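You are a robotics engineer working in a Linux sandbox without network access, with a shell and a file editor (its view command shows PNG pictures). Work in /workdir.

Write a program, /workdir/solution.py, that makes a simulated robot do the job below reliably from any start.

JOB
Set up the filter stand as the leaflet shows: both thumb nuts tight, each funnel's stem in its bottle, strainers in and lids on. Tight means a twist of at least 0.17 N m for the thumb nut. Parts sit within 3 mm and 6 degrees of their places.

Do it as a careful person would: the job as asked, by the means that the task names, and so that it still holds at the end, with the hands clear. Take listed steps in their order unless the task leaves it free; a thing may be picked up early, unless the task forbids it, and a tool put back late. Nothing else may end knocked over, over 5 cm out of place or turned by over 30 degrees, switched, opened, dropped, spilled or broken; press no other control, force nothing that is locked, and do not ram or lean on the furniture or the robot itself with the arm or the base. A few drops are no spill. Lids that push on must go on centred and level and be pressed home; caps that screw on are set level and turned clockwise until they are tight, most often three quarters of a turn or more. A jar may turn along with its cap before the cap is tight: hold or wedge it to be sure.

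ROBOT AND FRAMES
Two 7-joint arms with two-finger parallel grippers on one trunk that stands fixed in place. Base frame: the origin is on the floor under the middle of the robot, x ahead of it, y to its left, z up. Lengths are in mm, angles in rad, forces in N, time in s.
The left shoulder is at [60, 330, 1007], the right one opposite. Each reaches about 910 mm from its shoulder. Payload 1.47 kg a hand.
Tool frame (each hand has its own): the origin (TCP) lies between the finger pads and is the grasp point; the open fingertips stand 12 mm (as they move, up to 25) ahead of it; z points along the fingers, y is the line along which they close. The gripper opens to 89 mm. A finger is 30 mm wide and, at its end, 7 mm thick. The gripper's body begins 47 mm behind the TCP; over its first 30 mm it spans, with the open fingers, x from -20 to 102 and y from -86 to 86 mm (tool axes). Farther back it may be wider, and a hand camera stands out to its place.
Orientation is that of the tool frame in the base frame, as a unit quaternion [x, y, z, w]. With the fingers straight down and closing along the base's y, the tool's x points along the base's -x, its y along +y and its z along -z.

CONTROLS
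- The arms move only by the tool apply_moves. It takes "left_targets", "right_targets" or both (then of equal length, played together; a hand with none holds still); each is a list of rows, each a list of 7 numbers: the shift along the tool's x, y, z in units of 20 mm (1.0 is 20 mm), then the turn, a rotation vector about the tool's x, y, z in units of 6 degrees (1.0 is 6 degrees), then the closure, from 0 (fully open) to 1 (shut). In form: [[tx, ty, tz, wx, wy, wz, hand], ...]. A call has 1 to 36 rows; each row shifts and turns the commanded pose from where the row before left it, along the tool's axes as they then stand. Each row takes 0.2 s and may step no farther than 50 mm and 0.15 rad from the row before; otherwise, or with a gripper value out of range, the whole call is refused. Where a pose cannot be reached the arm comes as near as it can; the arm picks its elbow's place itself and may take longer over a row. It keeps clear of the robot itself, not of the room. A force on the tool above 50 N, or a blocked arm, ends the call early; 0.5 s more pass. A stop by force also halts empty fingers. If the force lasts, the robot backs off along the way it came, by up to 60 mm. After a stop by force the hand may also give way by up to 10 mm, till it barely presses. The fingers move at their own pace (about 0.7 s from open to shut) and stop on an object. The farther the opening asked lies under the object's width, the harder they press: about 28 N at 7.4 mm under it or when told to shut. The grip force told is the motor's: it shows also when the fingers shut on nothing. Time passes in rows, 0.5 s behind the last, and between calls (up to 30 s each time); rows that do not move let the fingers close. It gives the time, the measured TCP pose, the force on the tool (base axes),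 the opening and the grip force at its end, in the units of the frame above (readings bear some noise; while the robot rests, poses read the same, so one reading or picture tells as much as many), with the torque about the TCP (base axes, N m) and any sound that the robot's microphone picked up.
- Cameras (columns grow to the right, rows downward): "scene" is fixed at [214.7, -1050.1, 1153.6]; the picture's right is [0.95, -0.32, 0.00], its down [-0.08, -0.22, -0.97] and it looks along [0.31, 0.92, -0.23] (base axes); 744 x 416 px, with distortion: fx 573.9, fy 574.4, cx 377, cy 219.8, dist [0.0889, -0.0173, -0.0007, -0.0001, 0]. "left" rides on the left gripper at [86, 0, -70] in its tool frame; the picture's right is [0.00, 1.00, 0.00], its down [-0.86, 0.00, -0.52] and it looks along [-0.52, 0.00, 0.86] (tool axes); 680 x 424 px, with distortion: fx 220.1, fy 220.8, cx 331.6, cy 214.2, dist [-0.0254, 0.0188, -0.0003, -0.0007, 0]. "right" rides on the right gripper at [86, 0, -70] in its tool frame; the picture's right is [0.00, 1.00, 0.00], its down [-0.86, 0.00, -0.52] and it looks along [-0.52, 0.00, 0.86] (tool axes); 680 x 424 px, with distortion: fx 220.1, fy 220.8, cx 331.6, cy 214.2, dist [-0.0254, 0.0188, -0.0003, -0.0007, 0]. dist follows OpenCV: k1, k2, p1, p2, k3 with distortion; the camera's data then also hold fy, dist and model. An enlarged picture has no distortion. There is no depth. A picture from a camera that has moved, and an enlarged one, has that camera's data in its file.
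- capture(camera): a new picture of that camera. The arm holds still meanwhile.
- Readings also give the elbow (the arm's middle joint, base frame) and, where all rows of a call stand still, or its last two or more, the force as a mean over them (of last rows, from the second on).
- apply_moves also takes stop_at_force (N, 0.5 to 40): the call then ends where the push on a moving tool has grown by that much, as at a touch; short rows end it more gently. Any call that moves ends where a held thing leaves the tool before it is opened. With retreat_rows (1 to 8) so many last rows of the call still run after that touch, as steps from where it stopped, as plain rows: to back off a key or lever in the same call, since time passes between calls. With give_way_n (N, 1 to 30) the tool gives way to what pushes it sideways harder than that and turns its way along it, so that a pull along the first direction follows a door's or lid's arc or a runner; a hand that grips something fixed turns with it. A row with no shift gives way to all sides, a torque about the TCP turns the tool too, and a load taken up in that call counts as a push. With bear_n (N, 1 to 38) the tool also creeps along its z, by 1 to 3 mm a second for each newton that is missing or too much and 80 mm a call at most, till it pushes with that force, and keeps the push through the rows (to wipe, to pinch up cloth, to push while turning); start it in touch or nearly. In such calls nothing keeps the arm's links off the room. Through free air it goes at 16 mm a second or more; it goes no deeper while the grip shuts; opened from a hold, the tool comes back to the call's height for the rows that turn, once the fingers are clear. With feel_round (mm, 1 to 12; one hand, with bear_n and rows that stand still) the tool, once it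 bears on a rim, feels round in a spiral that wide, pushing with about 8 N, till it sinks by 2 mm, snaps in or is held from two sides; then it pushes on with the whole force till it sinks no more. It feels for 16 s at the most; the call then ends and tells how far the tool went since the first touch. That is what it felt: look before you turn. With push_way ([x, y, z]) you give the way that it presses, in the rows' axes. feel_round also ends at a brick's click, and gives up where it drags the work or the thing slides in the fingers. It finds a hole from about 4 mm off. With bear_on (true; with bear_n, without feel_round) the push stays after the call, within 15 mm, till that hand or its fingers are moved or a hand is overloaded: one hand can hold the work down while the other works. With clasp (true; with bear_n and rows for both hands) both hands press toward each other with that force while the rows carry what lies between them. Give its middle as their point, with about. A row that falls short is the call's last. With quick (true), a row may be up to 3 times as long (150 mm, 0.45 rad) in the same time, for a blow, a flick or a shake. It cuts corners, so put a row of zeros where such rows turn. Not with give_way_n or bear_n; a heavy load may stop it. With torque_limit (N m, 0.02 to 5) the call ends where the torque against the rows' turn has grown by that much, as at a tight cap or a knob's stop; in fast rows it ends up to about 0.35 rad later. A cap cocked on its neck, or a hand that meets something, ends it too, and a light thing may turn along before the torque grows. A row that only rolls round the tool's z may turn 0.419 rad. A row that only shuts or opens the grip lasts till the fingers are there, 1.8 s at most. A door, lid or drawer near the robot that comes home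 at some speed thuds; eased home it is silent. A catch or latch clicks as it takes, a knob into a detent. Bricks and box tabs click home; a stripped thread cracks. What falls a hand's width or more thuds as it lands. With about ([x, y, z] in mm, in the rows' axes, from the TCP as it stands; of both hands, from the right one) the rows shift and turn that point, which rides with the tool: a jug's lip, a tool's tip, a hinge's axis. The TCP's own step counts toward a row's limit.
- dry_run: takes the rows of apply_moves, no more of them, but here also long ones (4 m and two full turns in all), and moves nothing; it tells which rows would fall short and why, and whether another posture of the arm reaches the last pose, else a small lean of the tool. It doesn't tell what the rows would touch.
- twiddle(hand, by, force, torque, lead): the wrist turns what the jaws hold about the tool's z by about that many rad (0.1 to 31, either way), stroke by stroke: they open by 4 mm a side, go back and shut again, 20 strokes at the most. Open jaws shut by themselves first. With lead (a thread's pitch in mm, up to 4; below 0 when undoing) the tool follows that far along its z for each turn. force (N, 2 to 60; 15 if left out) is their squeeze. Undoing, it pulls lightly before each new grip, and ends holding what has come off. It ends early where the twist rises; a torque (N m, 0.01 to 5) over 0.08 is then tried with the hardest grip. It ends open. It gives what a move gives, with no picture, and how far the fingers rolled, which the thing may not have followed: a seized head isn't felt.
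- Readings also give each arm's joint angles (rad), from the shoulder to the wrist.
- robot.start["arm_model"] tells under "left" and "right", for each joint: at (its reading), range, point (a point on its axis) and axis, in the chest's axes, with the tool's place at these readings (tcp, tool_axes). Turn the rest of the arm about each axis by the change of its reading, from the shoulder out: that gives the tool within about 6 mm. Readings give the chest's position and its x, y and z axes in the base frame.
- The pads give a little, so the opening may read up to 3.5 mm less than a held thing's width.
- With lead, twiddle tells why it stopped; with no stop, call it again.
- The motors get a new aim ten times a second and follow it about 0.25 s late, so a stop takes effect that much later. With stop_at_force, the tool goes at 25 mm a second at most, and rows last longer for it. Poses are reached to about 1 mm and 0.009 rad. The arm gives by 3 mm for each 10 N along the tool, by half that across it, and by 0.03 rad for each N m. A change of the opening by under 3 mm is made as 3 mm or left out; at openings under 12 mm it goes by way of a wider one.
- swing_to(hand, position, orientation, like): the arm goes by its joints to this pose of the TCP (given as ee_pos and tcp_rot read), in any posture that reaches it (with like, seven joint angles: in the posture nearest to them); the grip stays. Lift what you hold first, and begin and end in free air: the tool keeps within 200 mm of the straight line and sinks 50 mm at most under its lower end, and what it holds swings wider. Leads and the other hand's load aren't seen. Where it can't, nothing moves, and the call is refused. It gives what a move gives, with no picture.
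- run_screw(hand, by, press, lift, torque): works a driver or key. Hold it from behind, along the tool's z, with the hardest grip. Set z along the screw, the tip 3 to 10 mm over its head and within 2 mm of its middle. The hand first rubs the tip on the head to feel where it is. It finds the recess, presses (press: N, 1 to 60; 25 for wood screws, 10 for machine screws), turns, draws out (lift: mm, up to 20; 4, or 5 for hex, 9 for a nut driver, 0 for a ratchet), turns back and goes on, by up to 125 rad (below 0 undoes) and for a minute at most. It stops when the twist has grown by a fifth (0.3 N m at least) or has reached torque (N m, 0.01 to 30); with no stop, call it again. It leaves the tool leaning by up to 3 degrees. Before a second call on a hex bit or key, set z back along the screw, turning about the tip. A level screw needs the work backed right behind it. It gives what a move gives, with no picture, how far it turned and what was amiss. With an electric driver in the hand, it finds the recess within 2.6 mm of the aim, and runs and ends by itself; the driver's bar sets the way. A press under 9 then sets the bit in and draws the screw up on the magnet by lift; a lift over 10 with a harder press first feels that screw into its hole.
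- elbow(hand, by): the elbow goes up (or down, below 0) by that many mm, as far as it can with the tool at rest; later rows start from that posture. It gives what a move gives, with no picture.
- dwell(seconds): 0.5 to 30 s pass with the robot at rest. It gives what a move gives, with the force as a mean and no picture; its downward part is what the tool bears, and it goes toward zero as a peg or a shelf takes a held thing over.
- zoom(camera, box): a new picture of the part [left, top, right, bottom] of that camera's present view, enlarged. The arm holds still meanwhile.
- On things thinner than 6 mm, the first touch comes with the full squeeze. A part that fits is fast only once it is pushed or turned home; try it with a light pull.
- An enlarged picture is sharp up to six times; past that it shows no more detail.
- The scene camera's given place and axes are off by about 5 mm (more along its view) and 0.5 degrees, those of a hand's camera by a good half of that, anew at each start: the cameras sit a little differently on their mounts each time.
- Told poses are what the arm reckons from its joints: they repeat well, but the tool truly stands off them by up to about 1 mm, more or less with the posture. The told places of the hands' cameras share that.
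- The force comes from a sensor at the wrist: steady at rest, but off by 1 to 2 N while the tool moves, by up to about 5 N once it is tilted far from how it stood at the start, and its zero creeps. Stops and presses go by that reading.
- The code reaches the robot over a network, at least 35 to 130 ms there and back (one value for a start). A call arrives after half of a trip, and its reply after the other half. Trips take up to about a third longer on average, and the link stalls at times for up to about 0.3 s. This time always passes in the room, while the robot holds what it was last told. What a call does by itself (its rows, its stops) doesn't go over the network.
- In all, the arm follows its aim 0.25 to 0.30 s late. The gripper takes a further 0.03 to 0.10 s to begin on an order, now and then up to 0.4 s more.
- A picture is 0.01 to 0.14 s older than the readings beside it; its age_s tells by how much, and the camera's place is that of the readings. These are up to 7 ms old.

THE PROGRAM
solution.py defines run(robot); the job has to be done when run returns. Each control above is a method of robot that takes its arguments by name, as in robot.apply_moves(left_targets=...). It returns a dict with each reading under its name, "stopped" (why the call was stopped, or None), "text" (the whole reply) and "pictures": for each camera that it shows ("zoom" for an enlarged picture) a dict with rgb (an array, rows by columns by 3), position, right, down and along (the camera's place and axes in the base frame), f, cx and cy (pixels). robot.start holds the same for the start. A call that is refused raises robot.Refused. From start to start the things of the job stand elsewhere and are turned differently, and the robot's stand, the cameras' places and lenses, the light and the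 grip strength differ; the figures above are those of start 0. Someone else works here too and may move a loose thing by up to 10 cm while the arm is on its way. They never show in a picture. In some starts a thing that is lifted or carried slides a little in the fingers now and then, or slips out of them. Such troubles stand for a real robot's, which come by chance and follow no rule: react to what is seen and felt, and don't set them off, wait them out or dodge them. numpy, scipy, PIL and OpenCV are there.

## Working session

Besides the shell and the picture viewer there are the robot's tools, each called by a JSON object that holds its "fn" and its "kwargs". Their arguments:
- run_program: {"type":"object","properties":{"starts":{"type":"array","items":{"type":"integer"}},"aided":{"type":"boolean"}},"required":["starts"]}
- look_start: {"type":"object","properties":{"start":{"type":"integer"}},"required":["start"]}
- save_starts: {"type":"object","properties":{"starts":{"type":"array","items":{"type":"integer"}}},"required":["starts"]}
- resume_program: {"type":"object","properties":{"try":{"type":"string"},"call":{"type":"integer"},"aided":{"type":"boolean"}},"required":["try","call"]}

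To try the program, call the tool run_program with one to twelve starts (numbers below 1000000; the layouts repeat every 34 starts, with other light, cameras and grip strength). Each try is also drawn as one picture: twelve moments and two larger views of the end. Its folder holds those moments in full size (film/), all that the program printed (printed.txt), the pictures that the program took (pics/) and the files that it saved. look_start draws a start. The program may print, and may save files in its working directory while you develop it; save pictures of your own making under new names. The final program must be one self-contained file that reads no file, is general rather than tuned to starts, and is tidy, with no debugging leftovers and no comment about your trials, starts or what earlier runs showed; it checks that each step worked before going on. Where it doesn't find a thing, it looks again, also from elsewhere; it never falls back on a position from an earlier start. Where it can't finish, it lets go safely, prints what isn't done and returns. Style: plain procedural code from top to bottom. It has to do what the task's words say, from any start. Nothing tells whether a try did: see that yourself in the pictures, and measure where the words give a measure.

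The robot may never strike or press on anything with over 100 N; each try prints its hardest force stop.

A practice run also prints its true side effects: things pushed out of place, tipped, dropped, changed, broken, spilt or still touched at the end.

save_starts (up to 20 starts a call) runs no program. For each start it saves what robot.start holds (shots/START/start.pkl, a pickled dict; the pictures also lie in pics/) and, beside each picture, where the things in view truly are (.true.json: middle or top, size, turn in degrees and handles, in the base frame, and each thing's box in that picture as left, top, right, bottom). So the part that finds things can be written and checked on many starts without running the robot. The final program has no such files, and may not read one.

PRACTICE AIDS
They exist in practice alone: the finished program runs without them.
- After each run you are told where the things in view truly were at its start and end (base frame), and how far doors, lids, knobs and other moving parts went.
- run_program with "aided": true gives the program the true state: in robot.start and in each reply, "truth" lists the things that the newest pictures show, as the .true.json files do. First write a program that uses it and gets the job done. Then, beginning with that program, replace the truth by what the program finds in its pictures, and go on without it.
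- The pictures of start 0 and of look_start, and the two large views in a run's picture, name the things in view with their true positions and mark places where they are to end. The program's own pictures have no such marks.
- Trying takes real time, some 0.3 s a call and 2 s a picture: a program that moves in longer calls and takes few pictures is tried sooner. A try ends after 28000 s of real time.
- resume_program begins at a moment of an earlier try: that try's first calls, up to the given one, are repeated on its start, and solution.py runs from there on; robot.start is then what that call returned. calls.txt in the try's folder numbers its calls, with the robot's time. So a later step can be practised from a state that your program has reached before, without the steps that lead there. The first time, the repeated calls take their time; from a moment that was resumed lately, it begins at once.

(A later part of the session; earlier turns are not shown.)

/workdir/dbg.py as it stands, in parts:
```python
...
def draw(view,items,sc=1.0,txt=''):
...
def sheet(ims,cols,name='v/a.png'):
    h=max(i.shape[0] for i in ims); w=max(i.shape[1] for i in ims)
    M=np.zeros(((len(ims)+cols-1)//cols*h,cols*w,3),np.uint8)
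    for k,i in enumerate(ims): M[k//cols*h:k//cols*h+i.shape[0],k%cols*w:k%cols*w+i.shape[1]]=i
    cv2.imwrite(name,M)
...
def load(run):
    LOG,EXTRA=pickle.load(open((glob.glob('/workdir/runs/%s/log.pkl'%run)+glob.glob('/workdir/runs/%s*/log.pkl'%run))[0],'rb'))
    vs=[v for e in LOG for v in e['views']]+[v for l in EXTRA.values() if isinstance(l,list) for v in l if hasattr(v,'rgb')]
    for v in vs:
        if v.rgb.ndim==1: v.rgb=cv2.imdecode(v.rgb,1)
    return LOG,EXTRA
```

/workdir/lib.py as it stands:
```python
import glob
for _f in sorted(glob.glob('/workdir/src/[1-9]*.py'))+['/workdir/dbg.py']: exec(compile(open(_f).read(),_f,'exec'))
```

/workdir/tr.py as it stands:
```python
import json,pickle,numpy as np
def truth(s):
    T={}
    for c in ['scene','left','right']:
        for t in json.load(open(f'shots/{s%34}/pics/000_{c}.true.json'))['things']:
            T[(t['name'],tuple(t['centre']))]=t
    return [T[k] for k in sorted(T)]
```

```bash
cd /workdir; cat t59.py; cat dev.py; cat x7.py; cat sf.py; ls runs | tail -12; ls runs/049_start150; cat runs/049_start150/printed.txt | head -30
```

```text
# replay post matches of 169 at the true spot
exec(open('t30.py').read().split("if __name__")[0])
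setup(33); state.leaflet.pose[0,3]+=85; LOG,_=load('048_start169'); ims=[]
for i,spot in eval(sys.argv[1]):
    e=LOG[i]; known=[thing(o.kind,o.pose) for o in e['others']]; t=time.time(); spot=np.array(spot,float)
    s,p=best_match('post',spot,[],e['views'],known)
    if s>0.1: s,p=max((s,p),best_match('post',middle_of('post',p)[:2],[p],e['views'],known),key=first)
    print(i,round(s,2),p is not None and (middle_of('post',p).round(),round(lean_of(p)/DEG)),'%.0fs'%(time.time()-t))
    ims+=[draw(v,[('post',p,known)] if p is not None else [],0.5,'%d %.2f'%(i,s)) for v in e['views']]
sheet(ims,4)


# ======== development wrapper
import pickle as _pk, time as _tm, os as _os, sys as _sys, copy as _cp, traceback as _tb
LOG=[]; VERBOSE=[True]; EXTRA={'survey':[]}; SHORT=[]
np.set_printoptions(suppress=True,linewidth=250,precision=2)
_out=open('trace.txt','w'); _print=print
def trace(*a): _print(*a,file=_out,flush=True)
def print(*a): trace('!!',*a); _print('@%d'%getattr(state,'n',0),*a)
def pstr(p): return '%s r%s'%(p[:3,3].round(2),(turn_of(p)/DEG).round(2))
_call=call
def call(control,**k):
    try: r=_call(control,**k)
    except Trouble as t: print('REFUSED',t,np.round(k.get('like',0),2),joints_of(k.get('hand',state.busy))); raise
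    state.n=getattr(state,'n',0)+1
    ex=[l for l in r['text'].split('\n') if not l.startswith(('left_','right_','time','chest','left joints','right joints','stops so','hardest'))]
    if control not in('zoom','capture'):
        h=k.get('hand') or ('left' if 'left_targets' in k else 'right' if 'right_targets' in k else state.busy or 'right')
        fn=[f.name for f in _tb.extract_stack()[:-1] if f.name not in('drive','glide','slide','<listcomp>')][-1]
        trace('   #%d %.0fs %s %s'%(state.n,r['time'],fn,h[0]),len(k.get(h+'_targets',[])),r[h+'_ee_pos'],'F',r[h+'_force'],'T',r[h+'_torque'],'w',r[h+'_gripper_width'],r[h+'_gripper_force'],'Ey',int(r[h+'_elbow'][1]),'J',np.round(r[h+'_joint angles'],1),ex or '')
    return r
_make_view=make_view
def make_view(*a,**k):
    v=_make_view(*a,**k); v.n=getattr(state,'n',0); return v
def small(v):
    if not hasattr(v,'copy'):
        v.copy=SimpleNamespace(**{**vars(v),'tint':None,'rgb':cv2.imencode('.jpg',v.rgb,[1,95,cv2.IMWRITE_JPEG_SAMPLING_FACTOR,cv2.IMWRITE_JPEG_SAMPLING_FACTOR_444])[1].ravel()})
    v.copy.pose=v.pose; return v.copy
_T0=_tm.time()
_fit=fit
def fit(kind,pose,views,freedom,others=(),pivot=None,spacing=2.0):
    r=_fit(kind,pose,views,freedom,others,pivot,spacing)
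    if not views or QUIET[0]: return r
    LOG.append(dict(kind=kind,start=pose,views=[small(v) for v in views],freedom=np.array(freedom),others=[SimpleNamespace(kind=o.kind,pose=o.pose.copy()) for o in others],k=dict(pivot=pivot,spacing=spacing),result=r))
    fn=[f.name for f in _tb.extract_stack()[:-1] if f.name not in('refit','best_fit','<listcomp>')][-1]
    trace('  fit%d @%d'%(len(LOG)-1,views[-1].n),fn,kind,pstr(r[0]),'d',(r[0]-pose)[:3,3].round(1),'s %.2f w %.2f'%r[1:])
    return r
_look_down=look_down
def look_down(*a,**k):
    v=_look_down(*a,**k); EXTRA['survey']+=[small(x) for x in v]; return v
_choose=plan_move
def plan_move(part,goal):
    t=_tm.time(); r=_choose(part,goal); trace(' grip',r[0][0],'w %d tilt %.0f along %d'%(r[0][1].width,r[0][2]/DEG,r[0][3]),'head %.0f %.0f'%(heading_of(r[1])/DEG,heading_of(r[2])/DEG),'from',pstr(part.pose),'rest',None if r[3] is None else pstr(r[3]),'%.1fs'%(_tm.time()-t)); return r
_search=search_for
def search_for(part,*a):
    trace('== search @%d'%state.n,part.kind,pstr(part.pose)); checkpoint(('search',part.kind)); r=_search(part,*a); r and print('found',part.kind,middle_of(part.kind,part.pose).round(),'lean %.0f'%(lean_of(part.pose)/DEG)); return r
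_match=best_match
def best_match(kind,spot,guesses,views,known):
    QUIET[0]=True; t=_tm.time(); r=_match(kind,spot,guesses,views,known); QUIET[0]=False
    LOG.append(dict(kind=kind,start=r[1],views=[small(v) for v in views],spot=spot,guesses=guesses,others=[SimpleNamespace(kind=o.kind,pose=o.pose.copy()) for o in known],result=(r[1] if r[1] is not None else np.eye(4),r[0],0)))
    trace('  match%d @%d'%(len(LOG)-1,state.n),kind,spot.round(),'s %.2f'%r[0],r[1] is not None and (middle_of(kind,r[1]).round(),round(lean_of(r[1])/DEG)),'%.0fs'%(_tm.time()-t)); return r
QUIET=[False]
_lih=look_in_hand
def look_in_hand(hand,part):
    a=part.in_hand; _lih(hand,part); D=part.in_hand@inverse(a); trace(' inhand',(carry(D,(0,0,12))-(0,0,12)).round(2),(turn_of(D)/DEG).round(2))
_insert=insert
def insert(hand,part,side,place):
    _insert(hand,part,side,place); trace(' depth',(part.pose-seat_of(part.kind,side))[:3,3].round(2))
_look_back=look_back
def look_back(hand,part,side):
    _look_back(hand,part,side)
    if part.kind in STACKED: trace(' offcentre',part.kind,-off_centre(part,side).round(2),'%.1f'%norm(off_centre(part,side)))
def checkpoint(tag):
    d={k:v for k,v in vars(state).items() if k not in('robot','reading','lens')}
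    d['lens']={h:SimpleNamespace(**{**vars(v),'rgb':v.rgb.shape}) for h,v in state.lens.items()}
    if 'old_edges' in d: CK['maps']=(d.pop('old_edges').astype(np.float16),d.pop('bare'))
    cp={id(o):SimpleNamespace(**{**vars(o),'failed':[],'grip':tuple(getattr(o,'grip',()) or ())}) for o in state.things}
    d['things']=list(cp.values()); d['held']={h:o and cp[id(o)] for h,o in state.held.items()}
    CK[state.n]=_pk.dumps((tag,d))
CK={}
def restore(robot,run,n):
    import glob
    ck=_pk.load(open(glob.glob('/workdir/runs/%s*/ck.pkl'%run)[0],'rb')); tag,d=_pk.loads(ck[n])
    if 'maps' in ck: state.old_edges,state.bare=ck['maps'][0].astype(np.float32),ck['maps'][1]
    state.bridge_rest=np.zeros(CELLS[::-1],np.uint8); state.front,state.wall,state.leaflet=find_borders(state.bare); vars(state).update(d); state.robot=robot; state.reading=robot.start
    for v in state.lens.values(): v.rgb=np.zeros(v.rgb,np.uint8)
    for o in state.things: vars(o).update({**vars(thing(o.kind,o.pose)),**vars(o)}); o.placed|=o.kind=='base'; o.grip=Grip(*o.grip) if len(getattr(o,'grip',()))==4 else GRIPS.get(o.kind,[None])[0]
    return tag
_mount=mount
def mount(kind,side):
    trace('=====',kind,side,'@%d'%state.n,'real %.0f cpu %.0f rss %d'%(_tm.time()-_T0,_tm.process_time(),__import__('resource').getrusage(0).ru_maxrss/1000)); checkpoint(('mount',kind,side)); _mount(kind,side)
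_screw=screw_down
def screw_down(hand,nut,*a):
    trace('== screw @%d'%state.n); checkpoint(('screw',hand,*a)); FS.clear(); n=state.n; _screw(hand,nut,*a)
    trace(' screwed: calls',state.n-n,'tilt %.0f'%(np.arccos(-tool_of(hand)[2,2])/DEG),'firm (at call, peak, force)',FS)
FS=[]; _fs=firm_stroke
def firm_stroke(hand,*a):
    n=state.n; r=_fs(hand,*a); FS.append((n,round(float(r),2))); return r
def dump():
    _pk.dump((LOG,EXTRA),open('log.pkl','wb')); _pk.dump(CK,open('ck.pkl','wb'))
NAMES={'filter stand base':'base','funnel bridge':'bridge','square post':'post','catch bottle':'bottle','plastic funnel':'funnel','cone strainer':'strainer','strainer lid':'lid','thumb nut':'nut','funnel rack':'rack'}
def true_things(tr):
    return [thing(NAMES[t['name']],upright(t['centre'][0],t['centre'][1],t['foot_top_z'][0],t['yaw']*DEG)) for t in tr if t['name'] in NAMES]
_run=run
def run(robot):
    try: _run(robot)
    finally: dump()

# recovery test: one part of each kind is let go early in its lift
_ins=insert; DROPPED=set(); KINDS=('bottle','post','bridge','nut','funnel','strainer','lid')
def insert(hand,part,side,place):
    if part.kind in KINDS and part.kind not in DROPPED and (COUNTS[part.kind]==1 or RNG.random()<0.5 or any(o.placed for o in all_of(part.kind))):
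        DROPPED.add(part.kind); a=state.aim[hand]; way=(place-a)[:3,3]*(1,1,0)
        glide(hand,between(hand,a,within_reach(hand,shifted(a,RNG.uniform(40,85)*UP+way/norm(way)*RNG.uniform(0,15)),633),30))
        part.pose,part.lost,state.held[hand]=tool_of(hand)@part.in_hand,True,None
        set_opening(hand,part.grip.width+7,part.grip.width+7); raise Trouble('LET GO '+part.kind)
    _ins(hand,part,side,place)
_m7=mount
def mount(kind,side):
    try: _m7(kind,side)
    except Trouble as t:
        print('FAILED',t)
        if kind in('post','bridge'): raise
        for o in state.things:
            if o.lost: o.lost=False; o.pose=shifted(o.pose,(0,0,-900))
        if kind in ('bottle','nut'):
            o=max([o for o in all_of(kind) if not o.placed],key=lambda o:len(o.failed)+100*(o.pose[2,3]<0)+50*toppled(o)); o.placed,o.side=True,side
        else: raise
_r7=run
def run(robot):
    global RNG; RNG=np.random.default_rng(int(abs(robot.start['left_ee_pos'][0]*10+robot.start['pictures']['scene']['position'][0]*10))); _r7(robot)
# sf.py run cols scale idx...  (idx 'r12' = raw)
from lib import *
import sys
LOG,_=load(sys.argv[1]); ims=[]
for a in sys.argv[4:]:
    e=LOG[int(a.lstrip('r'))]
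    ims.append(draw(e['views'][-1],[] if a[0]=='r' else [(e['kind'],e['result'][0],e['others'])],float(sys.argv[3]),'%s %s %.2f'%(a,e['kind'],e['result'][1])))
sheet(ims,int(sys.argv[2]))
046_start166
047_start164
048_start167
048_start168
048_start169
048_start170
048_start171
048_start172
049_start150
049_start153
049_start158
049_start169
calls.txt
ck.pkl
film
film.png
log.pkl
pics
printed.txt
solution.py
trace.txt
@69 With a bottle: LET GO bottle.
@82 found bottle [ 523. -117.  786.] lean 0
@121 With a post: LET GO post.
@127 found post [ 648. -120.  747.] lean 90
@127 With a post: no grip reaches the post and its place.
@131 found post [ 647. -120.  743.] lean 93
@172 found post [ 650. -115.  753.] lean 95
@172 With a post: no grip reaches the post and its place.
@176 found post [ 646. -115.  753.] lean 95
@186 found post [ 647. -116.  752.] lean 96
@186 With a post: no grip reaches the post and its place.
@190 found post [ 650. -115.  755.] lean 93
@209 found post [ 647. -120.  752.] lean 84
@209 With a post: no grip reaches the post and its place.
@213 found post [ 647. -119.  756.] lean 84
@223 found post [ 646. -121.  756.] lean 84
@223 With a post: no grip reaches the post and its place.
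@227 found post [ 647. -119.  756.] lean 84
@237 found post [ 646. -116.  757.] lean 87
@237 With a post: no grip reaches the post and its place.
@241 found post [ 647. -117.  757.] lean 87
@251 found post [ 636. -163.  758.] lean 82
@258 With a post: the post is not where it was seen.
@264 found post [ 645. -155.  778.] lean 59
@273 With a post: the fingers did not shut on the post.
@279 found post [ 644. -142.  794.] lean 42
@283 With a post: the post is not where it was seen.
@291 found post [ 643. -134.  805.] lean 35
@293 With a post: the post is not where it was seen.
@299 found post [ 641. -133.  810.] lean 36
```

```bash
cd /workdir; for s in 150 153 158; do echo == $s; grep -n "match\|== search\|!!" runs/049_start$s/trace.txt | sed -n 1,24p | cut -c1-170; done; cat lib.py dbg.py; sed -n 1,40p t30.py
```

```text
== 150
92:!! With a bottle: LET GO bottle.
95:== search @71 bottle [ 520.71 -118.17  831.7 ] r[0.  0.  0.1]
105:  match43 @82 bottle [ 521. -118.] s 0.52 (array([ 523., -117.,  786.]), 0) 2s
106:  match44 @82 bottle [ 523. -117.] s 0.53 (array([ 523., -117.,  786.]), 0) 2s
107:!! found bottle [ 523. -117.  786.] lean 0
161:!! With a post: LET GO post.
164:== search @123 post [ 695.5  -114.84  841.3 ] r[ -0.38  -0.26 -90.19]
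167:  match61 @127 post [ 696. -114.] s 0.24 (array([ 648., -120.,  747.]), 90) 27s
168:  match62 @127 post [ 648. -120.] s 0.24 (array([ 648., -120.,  747.]), 90) 30s
169:!! found post [ 648. -120.  747.] lean 90
170:!! With a post: no grip reaches the post and its place.
171:== search @127 post [ 648.52 -204.94  746.95] r[-69.66  69.04  69.66]
174:  match63 @131 post [ 648. -120.] s 0.34 (array([ 647., -120.,  744.]), 92) 53s
175:  match64 @131 post [ 647. -120.] s 0.34 (array([ 647., -120.,  743.]), 93) 37s
176:!! found post [ 647. -120.  743.] lean 93
231:== search @168 post [ 647.72 -204.95  747.08] r[-73.31  67.84  65.22]
234:  match84 @172 post [ 647. -120.] s 0.35 (array([ 650., -115.,  753.]), 95) 44s
235:  match85 @172 post [ 650. -115.] s 0.20 (array([ 649., -115.,  756.]), 93) 39s
236:!! found post [ 650. -115.  753.] lean 95
237:!! With a post: no grip reaches the post and its place.
238:== search @172 post [ 649.81 -199.46  761.22] r[-75.56  69.22  63.01]
241:  match86 @176 post [ 650. -115.] s 0.31 (array([ 646., -115.,  753.]), 95) 29s
242:  match87 @176 post [ 646. -115.] s 0.31 (array([ 646., -115.,  753.]), 95) 30s
243:!! found post [ 646. -115.  753.] lean 95
== 153
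57:!! With a bottle: LET GO bottle.
60:== search @51 bottle [521.8  -78.68 805.51] r[0.21 0.51 0.14]
63:  match27 @55 bottle [522. -79.] s 0.42 (array([523., -82., 787.]), 0) 2s
64:  match28 @55 bottle [523. -82.] s 0.42 (array([523., -82., 787.]), 0) 2s
65:!! found bottle [523. -82. 787.] lean 0
139:!! With a post: LET GO post.
142:== search @105 post [ 687.08 -170.77  865.47] r[  -0.54   -0.41 -101.89]
145:  match57 @109 post [ 687. -170.] s 0.19 (array([651., -92., 758.]), 100) 26s
146:  match58 @109 post [651. -92.] s 0.34 (array([636., -36., 747.]), 90) 23s
147:!! found post [636. -36. 747.] lean 90
148:!! With a post: no grip reaches the post and its place.
149:== search @109 post [ 658.52 -118.21  746.95] r[-80.44  61.32  80.44]
152:  match59 @113 post [636. -36.] s 0.53 (array([636., -35., 737.]), 89) 34s
153:  match60 @113 post [636. -35.] s 0.55 (array([636., -35., 735.]), 89) 47s
154:!! found post [636. -35. 735.] lean 89
159:!! With a post: the post is not where it was seen.
162:== search @117 post [ 673.89 -238.75  746.  ] r[  -0.     -0.   -100.95]
165:  match63 @121 post [ 674. -239.] s 0.23 (array([ 676., -241.,  834.]), 3) 34s
166:  match64 @121 post [ 676. -241.] s 0.23 (array([ 676., -241.,  834.]), 3) 27s
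167:!! found post [ 676. -241.  834.] lean 3
172:!! With a post: the post is not where it was seen.
175:== search @125 post [ 679.44 -239.03  749.4 ] r[   3.05   -0.52 -103.35]
178:  match67 @129 post [ 676. -241.] s 0.25 (array([ 676., -242.,  835.]), 4) 36s
179:  match68 @129 post [ 676. -242.] s 0.24 (array([ 676., -242.,  835.]), 4) 40s
== 158
120:!! With a bottle: LET GO bottle.
123:== search @92 bottle [587.53  76.95 803.34] r[-0.47  0.19 -0.  ]
130:  match65 @100 bottle [588.  77.] s 0.59 (array([591.,  78., 785.]), 0) 2s
131:  match66 @100 bottle [591.  78.] s 0.59 (array([591.,  78., 785.]), 0) 2s
132:!! found bottle [591.  78. 785.] lean 0
214:!! With a post: LET GO post.
217:== search @158 post [ 652.06 -229.81  833.48] r[   0.67   -0.33 -117.21]
220:  match95 @162 post [ 651. -230.] s 0.25 (array([ 632., -156.,  784.]), 100) 29s
221:  match96 @162 post [ 632. -156.] s 0.35 (array([ 626., -146.,  747.]), 90) 48s
222:!! found post [ 626. -146.  747.] lean 90
223:!! With a post: no grip reaches the post and its place.
224:== search @162 post [ 711.23 -145.42  746.95] r[ 127.21    0.14 -127.21]
227:  match97 @166 post [ 626. -146.] s 0.48 (array([ 624., -144.,  748.]), 94) 39s
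228:  match98 @166 post [ 624. -144.] s 0.51 (array([ 625., -142.,  756.]), 92) 27s
229:!! found post [ 625. -142.  756.] lean 92
234:!! With a post: the post is not where it was seen.
237:== search @170 post [ 617.47 -289.75  746.  ] r[  -0.     -0.   -117.85]
240:  match101 @174 post [ 617. -290.] s 0.19 (array([ 619., -291.,  832.]), 5) 46s
241:  match102 @174 post [ 619. -291.] s 0.46 (array([ 629., -274.,  834.]), 23) 38s
242:!! found post [ 629. -274.  834.] lean 23
360:!! With a post: the post does not go into its place.
368:== search @271 post [ 614.82 -289.83  767.11] r[   7.92    7.24 -115.63]
371:  match135 @275 post [ 611. -303.] s 0.32 (array([ 618., -276.,  851.]), 0) 30s
372:  match136 @275 post [ 618. -276.] s 0.34 (array([ 618., -275.,  852.]), 0) 57s
import glob
for _f in sorted(glob.glob('/workdir/src/[1-9]*.py'))+['/workdir/dbg.py']: exec(compile(open(_f).read(),_f,'exec'))
import pickle,glob,time
def draw(view,items,sc=1.0,txt=''):
    im=cv2.resize(view.rgb[...,::-1].copy(),None,fx=sc,fy=sc,interpolation=cv2.INTER_AREA if sc<1 else cv2.INTER_CUBIC)
    for kind,pose,*o in items:
        P,_=outline(kind,carry(inverse(pose),view.pose[:3,3]),1.5); P=carry(pose,P)
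        s=in_sight(view,P,o[0] if o else ()); uv,_=project(view,P)
        for (u,v),k in zip((uv+0.5)*sc-0.5,s):
            if abs(u)<5000 and abs(v)<5000: cv2.circle(im,(int(round(u*8)),int(round(v*8))),6,(0,255,0) if k else (0,0,255),-1,cv2.LINE_AA,3)
    cv2.putText(im,txt,(3,14),0,0.45,(0,0,0),3);cv2.putText(im,txt,(3,14),0,0.45,(0,255,255),1)
    return im
def sheet(ims,cols,name='v/a.png'):
    h=max(i.shape[0] for i in ims); w=max(i.shape[1] for i in ims)
    M=np.zeros(((len(ims)+cols-1)//cols*h,cols*w,3),np.uint8)
    for k,i in enumerate(ims): M[k//cols*h:k//cols*h+i.shape[0],k%cols*w:k%cols*w+i.shape[1]]=i
    cv2.imwrite(name,M)
def pstr(p): return '%s r%s'%(p[:3,3].round(2),(turn_of(p)/DEG).round(2))
def oldview(p,corr=None):
    h=p['hand']; t=frame(p['read'][h+'_ee_pos']); t[:3,:3]=Rotation.from_quat(p['read'][h+'_tcp_rot']).as_matrix()
    return make_view(p,np.eye(4) if corr is None else corr,t,p['read'][h+'_gripper_width'])
np.set_printoptions(suppress=True,linewidth=200)
def load(run):
    LOG,EXTRA=pickle.load(open((glob.glob('/workdir/runs/%s/log.pkl'%run)+glob.glob('/workdir/runs/%s*/log.pkl'%run))[0],'rb'))
    vs=[v for e in LOG for v in e['views']]+[v for l in EXTRA.values() if isinstance(l,list) for v in l if hasattr(v,'rgb')]
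    for v in vs:
        if v.rgb.ndim==1: v.rgb=cv2.imdecode(v.rgb,1)
    return LOG,EXTRA
# offline planning (grips + routes) on layouts; optional toppled samples
exec(open('/workdir/lib.py').read())
from tr import truth
import sys
exec(open('dev.py').read().split('NAMES=')[1].split('_run=')[0].join(['NAMES=','']))
def setup(s):
    begin(SimpleNamespace(start=pickle.load(open('shots/%d/start.pkl'%s,'rb'))))
    T=truth(s); T=T if isinstance(T,list) else list(T.values()); state.things=true_things(T); state.surveyed=True
    state.reading=dict(state.reading)
    front=min(t.pose[0,3] for t in state.things)-55
    X=CORNER[0]+CELL*np.arange(CELLS[0])[None]; Y=CORNER[1]+CELL*np.arange(CELLS[1])[:,None]
    state.bare=(X>front)&(Y>-350); state.bridge_rest=np.zeros(state.bare.shape,np.uint8)
    b=all_of('bridge')[0].pose; state.bare&=np.hypot(X-b[0,3],Y-b[1,3])>75
    state.bare=LEAF[s%34][0]; state.front,state.wall,state.leaflet=find_borders(state.bare)
LEAF=pickle.load(open('leaf.pkl','rb'))
def put(hand,tool,w,joints=None):
    state.aim[hand]=tool; state.reading[hand+'_joint angles']=posture(hand,tool) if joints is None else joints; state.reading[hand+'_gripper_width']=w; state.closure[hand]=closure_for(w)
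STAT=[]
def go(hand,goal):
    t=time.time()
    try: up,over,down,stops=route(hand,goal)
    except Trouble: return '!'
    q=postures_along(hand,stops[-1],down)[-1] if stops else postures_along(hand,joints_of(hand),up+over+down)[-1]
    put(hand,goal,width_of(hand),q); STAT.append((time.time()-t,over[-1][2,3]))
    return str(len(stops)) if stops else '-'
PARK={'left':tool_pose((480,300,1400),0,70*DEG),'right':tool_pose((420,-470,1100),0)}
def simulate(part,ch,pick,place,rest):
    hand=ch[0]; part.grip=ch[1]; kind=part.kind; r=''
    if state.busy!=hand:
        r+='p'+go(state.busy,PARK[state.busy]); state.busy=hand
    state.reading[hand+'_gripper_width']=part.grip.width+16; state.closure[hand]=closure_for(part.grip.width+16)
    r+=go(hand,within_reach(hand,lifted(pick,rise_over(part,pick)+25),633))
    put(hand,shifted(pick,draw_out(part)*UP),part.grip.width,follow(hand,joints_of(hand),shifted(pick,draw_out(part)*UP),6)); part.in_hand=inverse(pick)@part.pose; state.held[hand]=part
    r+=go(hand,within_reach(hand,hover_over(hand,kind,place) if rest is None else lifted(place,30),633)); state.held[hand]=None
    return r
def steps():
    far=1 if all_of('base')[0].pose[0,0]>0 else -1
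    for kind in ("bottle", "post", "bridge", "nut", "funnel", "strainer", "lid"):
        for o in (1,-1)[:COUNTS[kind]]:
            side=o*far; seat=seat_of(kind,side); c=[i for i in all_of(kind) if not i.placed]
```

```bash
cd /workdir; cat > t60.py <<'E'
from lib import *
ims=[]
for run,i in (('049_start150',61),('049_start153',57),('049_start158',95)):
    LOG,_=load(run); e=LOG[i]
    ims+=[draw(v,[('post',e['result'][0],e['others'])],1.0,'%s %d'%(run,i)) for v in e['views']]
sheet(ims,2)
E
python3 t60.py
```

```text
(no output)
```

View /workdir/v/a.png

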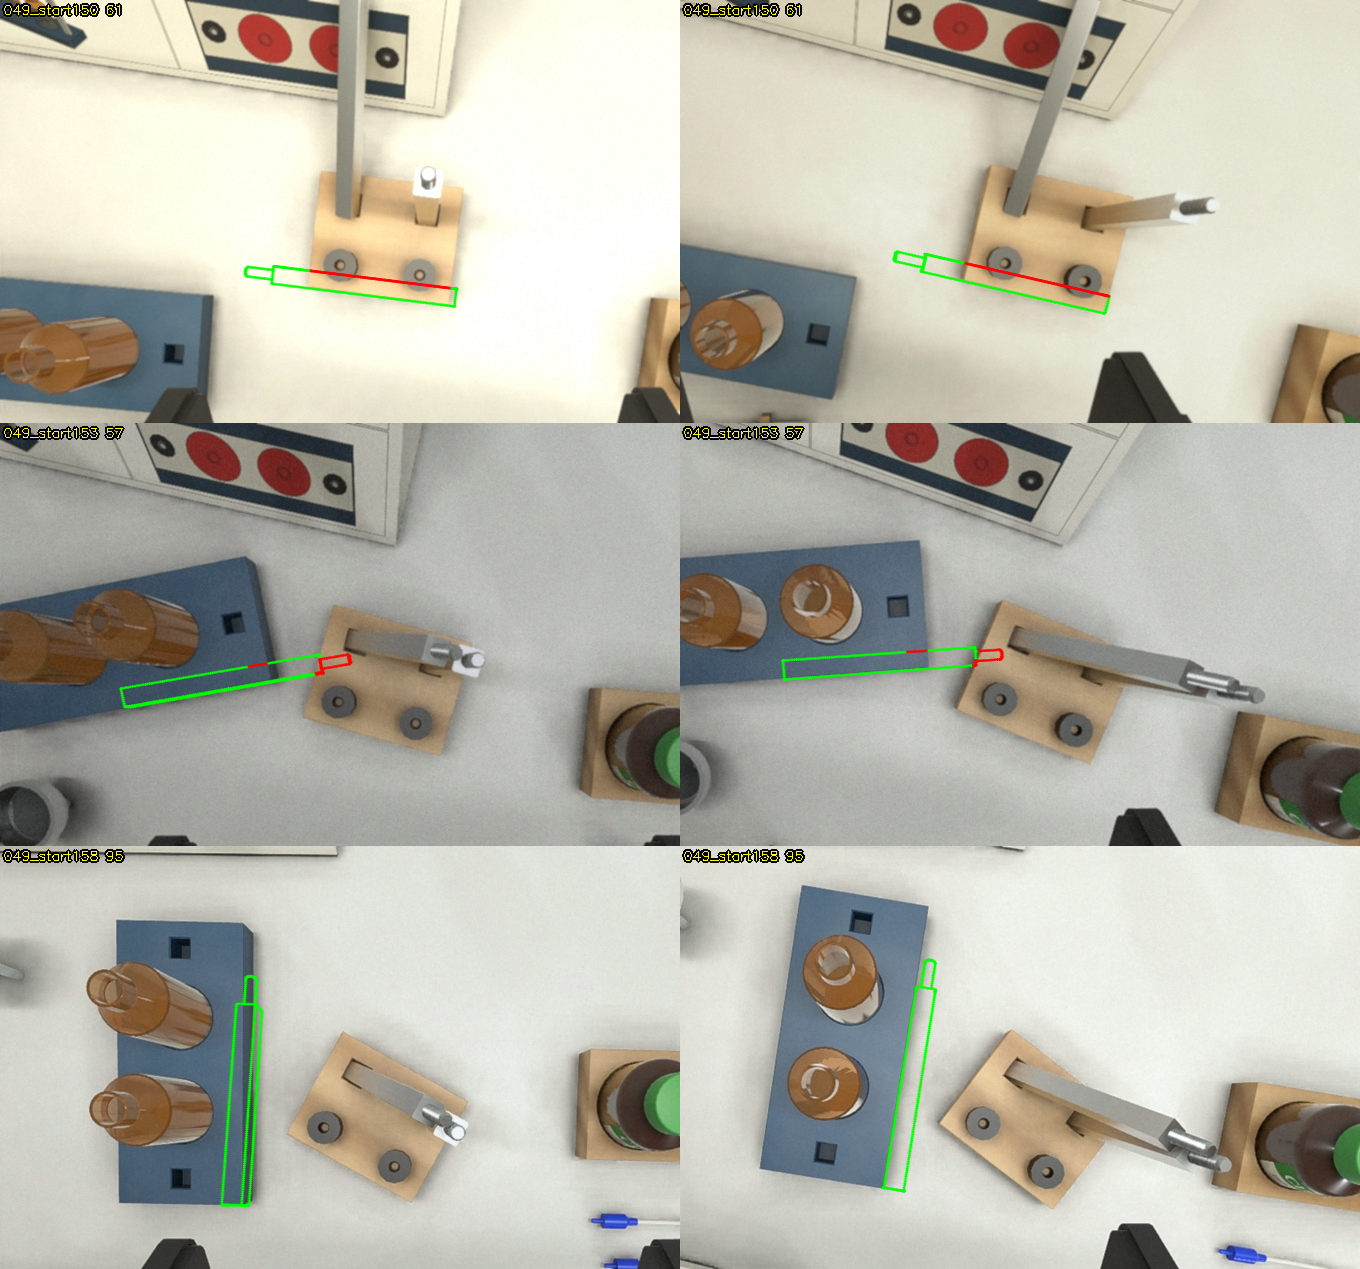

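```bash
cd /workdir; sed -n 240,300p runs/049_start158/trace.txt | cut -c1-200
```

```text
  match101 @174 post [ 617. -290.] s 0.19 (array([ 619., -291.,  832.]), 5) 46s
  match102 @174 post [ 619. -291.] s 0.46 (array([ 629., -274.,  834.]), 23) 38s
!! found post [ 629. -274.  834.] lean 23
 grip right w 14 tilt 24 along 0 head -118 -0 from [ 645.17 -246.33  755.73] r[  23.8    13.   -116.51] rest None 0.2s
   #175 328s travel r 17 [618.7, -288.2, 963.9] F [0.0, 0.4, 0.0] T [-0.08, 0.01, 0.0] w 29.4 0.1 Ey -320 J [ 0.1  0.3  0.   1.7 -0.   1.2  2.2] 
  fit103 @176 seen_loose post [ 646.   -247.84  755.73] r[  23.84   12.97 -116.69] d [ 0.8 -1.5  0. ] s 0.35 w 0.16
  fit104 @176 seen_loose post [ 641.33 -237.34  762.13] r[  25.42   18.66 -115.07] d [-3.8  9.   6.4] s 0.49 w 0.21
   #177 330s take r 2 [621.8, -292.1, 948.7] F [-0.3, 0.0, 0.1] T [-0.02, -0.04, 0.0] w 29.4 0.0 Ey -326 J [0.  0.3 0.  1.7 0.  1.2 2.1] 
   #178 333s take r 14 [619.9, -291.2, 886.4] F [-0.3, 0.2, 0.0] T [-0.05, -0.04, -0.01] w 29.4 0.0 Ey -325 J [0.  0.4 0.  1.8 0.  1.  2.1] 
  fit105 @179 seen_loose post [ 631.27 -242.1   762.13] r[  24.72   19.12 -112.28] d [-10.1  -4.8   0. ] s 0.38 w 0.22
  fit106 @179 seen_loose post [ 619.51 -288.33  747.91] r[   9.4     5.13 -116.65] d [-21.8 -51.  -14.2] s 0.65 w 0.42
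   #180 334s settle r 2 [609.9, -303.7, 886.1] F [-0.3, 0.1, -0.1] T [-0.03, -0.04, 0.0] w 29.4 0.1 Ey -327 J [0.  0.4 0.  1.8 0.1 1.  2. ] 
   #181 336s set_opening r 4 [610.2, -303.9, 886.2] F [0.7, -0.6, 0.2] T [-0.1, -0.18, -0.04] w 14.1 22.6 Ey -327 J [0.  0.4 0.  1.8 0.1 1.  2. ] 
   #182 338s move_on r 5 [610.6, -303.8, 921.3] F [-0.3, 0.1, -2.0] T [-0.06, -0.04, -0.01] w 14.1 23.1 Ey -328 J [0.  0.3 0.  1.8 0.1 1.1 2. ] 
   #183 343s travel r 21 [734.3, -102.2, 942.6] F [-0.2, 0.2, -1.8] T [-0.03, -0.03, -0.01] w 14.1 22.4 Ey -289 J [ 0.1  0.6  0.3  1.4 -0.5  0.8  0.6] 
  fit107 @184 look_in_hand post [779.43 -99.91 809.9 ] r[  0.49 -17.4    0.52] d [-0.  -2.3 -0.9] s 0.54 w 0.39
  fit108 @184 look_in_hand post [780.72 -99.98 811.78] r[  0.51 -17.4    0.52] d [ 1.3 -2.4  1. ] s 0.61 w 0.43
  fit109 @184 look_in_hand post [780.75 -99.98 811.84] r[  0.52 -17.4    0.51] d [ 1.3 -2.4 13.1] s 0.61 w 0.43
  fit110 @184 look_in_hand post [782.95 -99.91 804.9 ] r[  0.5  -17.4    0.52] d [ 3.5 -2.3 18.1] s 0.57 w 0.40
  fit111 @184 look_in_hand post [786.6  -99.79 794.25] r[  0.51 -17.4    0.52] d [ 7.2 -2.2 19.5] s 0.50 w 0.34
 inhand [-0.31 -1.66  0.7 ] [-1.72  0.   -0.77]
  fit112 @185 look_at_seat base [ 648.1  -100.82  740.  ] r[0.   0.   0.09] d [-0.9  1.   0. ] s 0.79 w 0.59
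  fit113 @185 look_at_seat base [ 648.1  -100.83  740.  ] r[0.   0.   0.09] d [-0.9  1.   0. ] s 0.79 w 0.59
   #186 345s settle r 5 [733.0, -101.8, 908.7] F [0.0, -0.2, -1.2] T [-0.05, -0.07, 0.01] w 14.1 22.8 Ey -269 J [ 0.2  0.9  0.4  0.9 -0.3  1.2  0.5] 
   #187 347s insert r 15 [732.9, -101.8, 908.6] F [-0.3, -0.2, 0.1] T [-0.05, -0.02, 0.0] w 14.1 22.1 Ey -269 J [ 0.2  0.9  0.3  0.9 -0.3  1.2  0.5] ["stopped in row 6 (right hand): the force on the t
   #188 348s insert r 2 [732.8, -101.7, 908.6] F [-0.2, 0.2, -2.0] T [-0.04, -0.05, -0.01] w 14.1 22.7 Ey -269 J [ 0.2  0.9  0.3  0.9 -0.3  1.2  0.5] 
   #189 349s travel r 3 [731.3, -101.8, 946.2] F [-0.2, 0.2, -1.9] T [-0.04, -0.04, -0.01] w 14.1 23.0 Ey -264 J [ 0.2  0.9  0.3  0.8 -0.3  1.3  0.5] 
  fit114 @190 look_in_hand post [ 734.78 -101.48  805.84] r[-0.03 -0.04  0.05] d [-0.  -1.  -0.2] s 0.41 w 0.32
  fit115 @190 look_in_hand post [ 737.96 -101.55  808.99] r[ 0.   -0.04  0.05] d [ 3.2 -1.1  2.9] s 0.59 w 0.41
  fit116 @190 look_in_hand post [ 738.24 -101.56  804.93] r[ 0.01 -0.04  0.05] d [ 3.5 -1.1 10.9] s 0.58 w 0.39
  fit117 @190 look_in_hand post [ 739.07 -101.64  776.47] r[-0.04 -0.04  0.05] d [ 4.3 -1.2 -5.6] s 0.50 w 0.34
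  fit118 @190 look_in_hand post [ 739.6  -101.63  771.7 ] r[-0.01 -0.04  0.05] d [ 4.8 -1.2  1.6] s 0.47 w 0.33
 inhand [ 3.5   0.68 -2.53] [-0.17  0.   -0.02]
  fit119 @191 look_at_seat base [ 648.44 -101.11  740.  ] r[ 0.    0.   -0.05] d [ 0.3 -0.3  0. ] s 0.65 w 0.59
  fit120 @191 look_at_seat base [ 648.44 -101.1   740.  ] r[ 0.    0.   -0.05] d [ 0.3 -0.3  0. ] s 0.65 w 0.59
   #192 351s settle r 3 [732.0, -101.9, 908.3] F [0.0, 0.0, 2.9] T [-0.02, 0.03, 0.0] w 14.1 22.9 Ey -269 J [ 0.2  0.9  0.3  1.  -0.3  1.2  0.5] 
   #193 352s settle r 2 [731.8, -101.8, 908.3] F [0.2, 0.0, 4.3] T [-0.06, 0.06, 0.0] w 14.1 22.6 Ey -270 J [ 0.2  0.9  0.3  1.  -0.3  1.2  0.5] 
   #194 353s settle r 2 [731.8, -101.8, 908.3] F [0.2, -0.1, 5.4] T [-0.06, 0.07, 0.0] w 14.1 23.3 Ey -270 J [ 0.2  0.9  0.3  1.  -0.3  1.2  0.5] 
   #195 355s insert r 15 [733.2, -101.1, 906.8] F [-0.5, -0.1, -0.5] T [-0.05, 0.0, 0.0] w 14.1 22.9 Ey -267 J [ 0.2  0.9  0.3  1.  -0.3  1.2  0.5] ["stopped in row 7 (right hand): the force on the to
   #196 356s insert r 2 [733.2, -100.8, 906.8] F [-0.4, -0.1, -1.1] T [-0.07, -0.04, 0.0] w 14.1 22.9 Ey -267 J [ 0.2  0.9  0.3  1.  -0.3  1.2  0.5] 
   #197 357s settle r 2 [729.0, -100.9, 907.0] F [0.4, -0.1, 1.4] T [-0.01, -0.03, 0.0] w 14.1 23.1 Ey -270 J [ 0.2  0.9  0.3  1.  -0.3  1.2  0.5] 
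   #198 358s settle r 2 [728.9, -101.4, 906.8] F [0.4, 0.1, 2.9] T [0.02, 0.0, -0.01] w 14.1 22.6 Ey -271 J [ 0.2  0.9  0.3  1.  -0.3  1.2  0.5] 
   #199 360s insert r 15 [729.3, -101.4, 906.2] F [0.1, 0.1, -0.9] T [0.03, -0.08, 0.0] w 14.1 22.9 Ey -271 J [ 0.2  0.9  0.3  1.  -0.3  1.2  0.5] ["stopped in row 7 (right hand): the force on the too
   #200 361s insert r 2 [728.8, -101.6, 906.0] F [0.2, 0.1, -1.0] T [-0.08, -0.08, -0.01] w 14.1 22.5 Ey -271 J [ 0.2  0.9  0.3  1.  -0.3  1.2  0.5] 
   #201 362s settle r 2 [731.7, -101.7, 906.1] F [-0.1, 0.0, -0.7] T [-0.02, -0.03, 0.0] w 14.1 22.9 Ey -267 J [ 0.2  0.9  0.3  0.9 -0.3  1.2  0.5] 
   #202 363s settle r 2 [731.6, -101.7, 906.1] F [0.1, -0.2, -0.1] T [-0.02, -0.02, 0.0] w 14.1 23.2 Ey -267 J [ 0.2  0.9  0.3  0.9 -0.3  1.2  0.5] 
   #203 364s settle r 2 [732.5, -101.2, 905.9] F [0.3, -0.5, 2.1] T [-0.06, -0.01, 0.0] w 14.1 22.8 Ey -266 J [ 0.2  0.9  0.3  0.9 -0.3  1.2  0.5] 
   #204 366s insert r 15 [732.3, -101.6, 905.8] F [0.3, -0.4, 0.6] T [-0.11, -0.03, 0.01] w 14.1 22.8 Ey -268 J [ 0.2  0.9  0.3  1.  -0.3  1.2  0.5] ["stopped in row 7 (right hand): the force on the t
   #205 367s insert r 2 [731.4, -101.1, 905.7] F [-0.1, 0.0, -1.9] T [-0.01, -0.03, 0.0] w 14.1 22.5 Ey -269 J [ 0.2  0.9  0.3  1.  -0.3  1.2  0.5] 
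   #206 368s settle r 2 [727.5, -101.5, 905.8] F [0.5, -0.2, -0.6] T [0.01, 0.0, 0.01] w 14.1 22.2 Ey -269 J [ 0.2  0.9  0.3  1.  -0.3  1.2  0.5] 
   #207 369s settle r 2 [727.5, -101.4, 905.8] F [0.5, -0.2, -0.2] T [0.0, -0.01, 0.01] w 14.1 22.9 Ey -269 J [ 0.2  0.9  0.3  1.  -0.3  1.2  0.5] 
   #208 370s settle r 2 [727.4, -101.7, 905.8] F [0.3, -0.8, -0.3] T [-0.06, 0.01, 0.02] w 14.1 22.6 Ey -270 J [ 0.2  0.9  0.3  1.  -0.3  1.2  0.5] 
   #209 372s insert r 15 [728.0, -101.0, 905.7] F [0.4, -0.3, -0.1] T [-0.05, -0.01, 0.0] w 14.1 23.0 Ey -270 J [ 0.2  0.9  0.3  1.  -0.3  1.2  0.5] ["stopped in row 6 (right hand): the force on the t
   #210 373s insert r 2 [727.1, -100.6, 905.8] F [0.1, -0.1, -2.1] T [0.0, -0.06, 0.0] w 14.1 22.4 Ey -270 J [ 0.2  0.9  0.3  1.  -0.3  1.2  0.5] 
   #211 374s travel r 3 [729.4, -101.4, 942.7] F [-0.2, 0.1, -2.2] T [-0.03, -0.05, -0.01] w 14.1 22.6 Ey -265 J [ 0.2  0.9  0.3  0.9 -0.3  1.3  0.5] 
  fit121 @212 look_in_hand post [ 735.8  -100.51  805.17] r[ 0.15  0.07 -0.06] d [ 0.   0.4 -0.3] s 0.60 w 0.41
  fit122 @212 look_in_hand post [ 736.59 -100.57  806.01] r[ 0.14  0.07 -0.06] d [0.8 0.3 0.5] s 0.58 w 0.40
  fit123 @212 look_in_hand post [ 735.61 -100.51  801.04] r[ 0.13  0.07 -0.06] d [-0.2  0.4  7.6] s 0.58 w 0.39
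  fit124 @212 look_in_hand post [ 735.63 -100.58  790.48] r[ 0.06  0.07 -0.06] d [-0.2  0.3  9. ] s 0.52 w 0.37
  fit125 @212 look_in_hand post [ 737.4  -100.9   762.58] r[-0.04  0.08 -0.06] d [ 1.6 -0.  -6.9] s 0.39 w 0.28
 inhand [-0.04 -0.31  0.31] [ 0.02 -0.    0.  ]
```

```bash
cd /workdir; cat > t60.py <<'E'
from lib import *
ims=[]
for run,ii in (('049_start158',(103,104,106,108,115,121)),):
    LOG,_=load(run)
    for i in ii:
        e=LOG[i]
        ims+=[draw(v,[('post',e['result'][0],e['others'])],1.0,'%s %d'%(run,i)) for v in e['views']]
sheet(ims,2)
E
python3 t60.py
```

```text
(no output)
```

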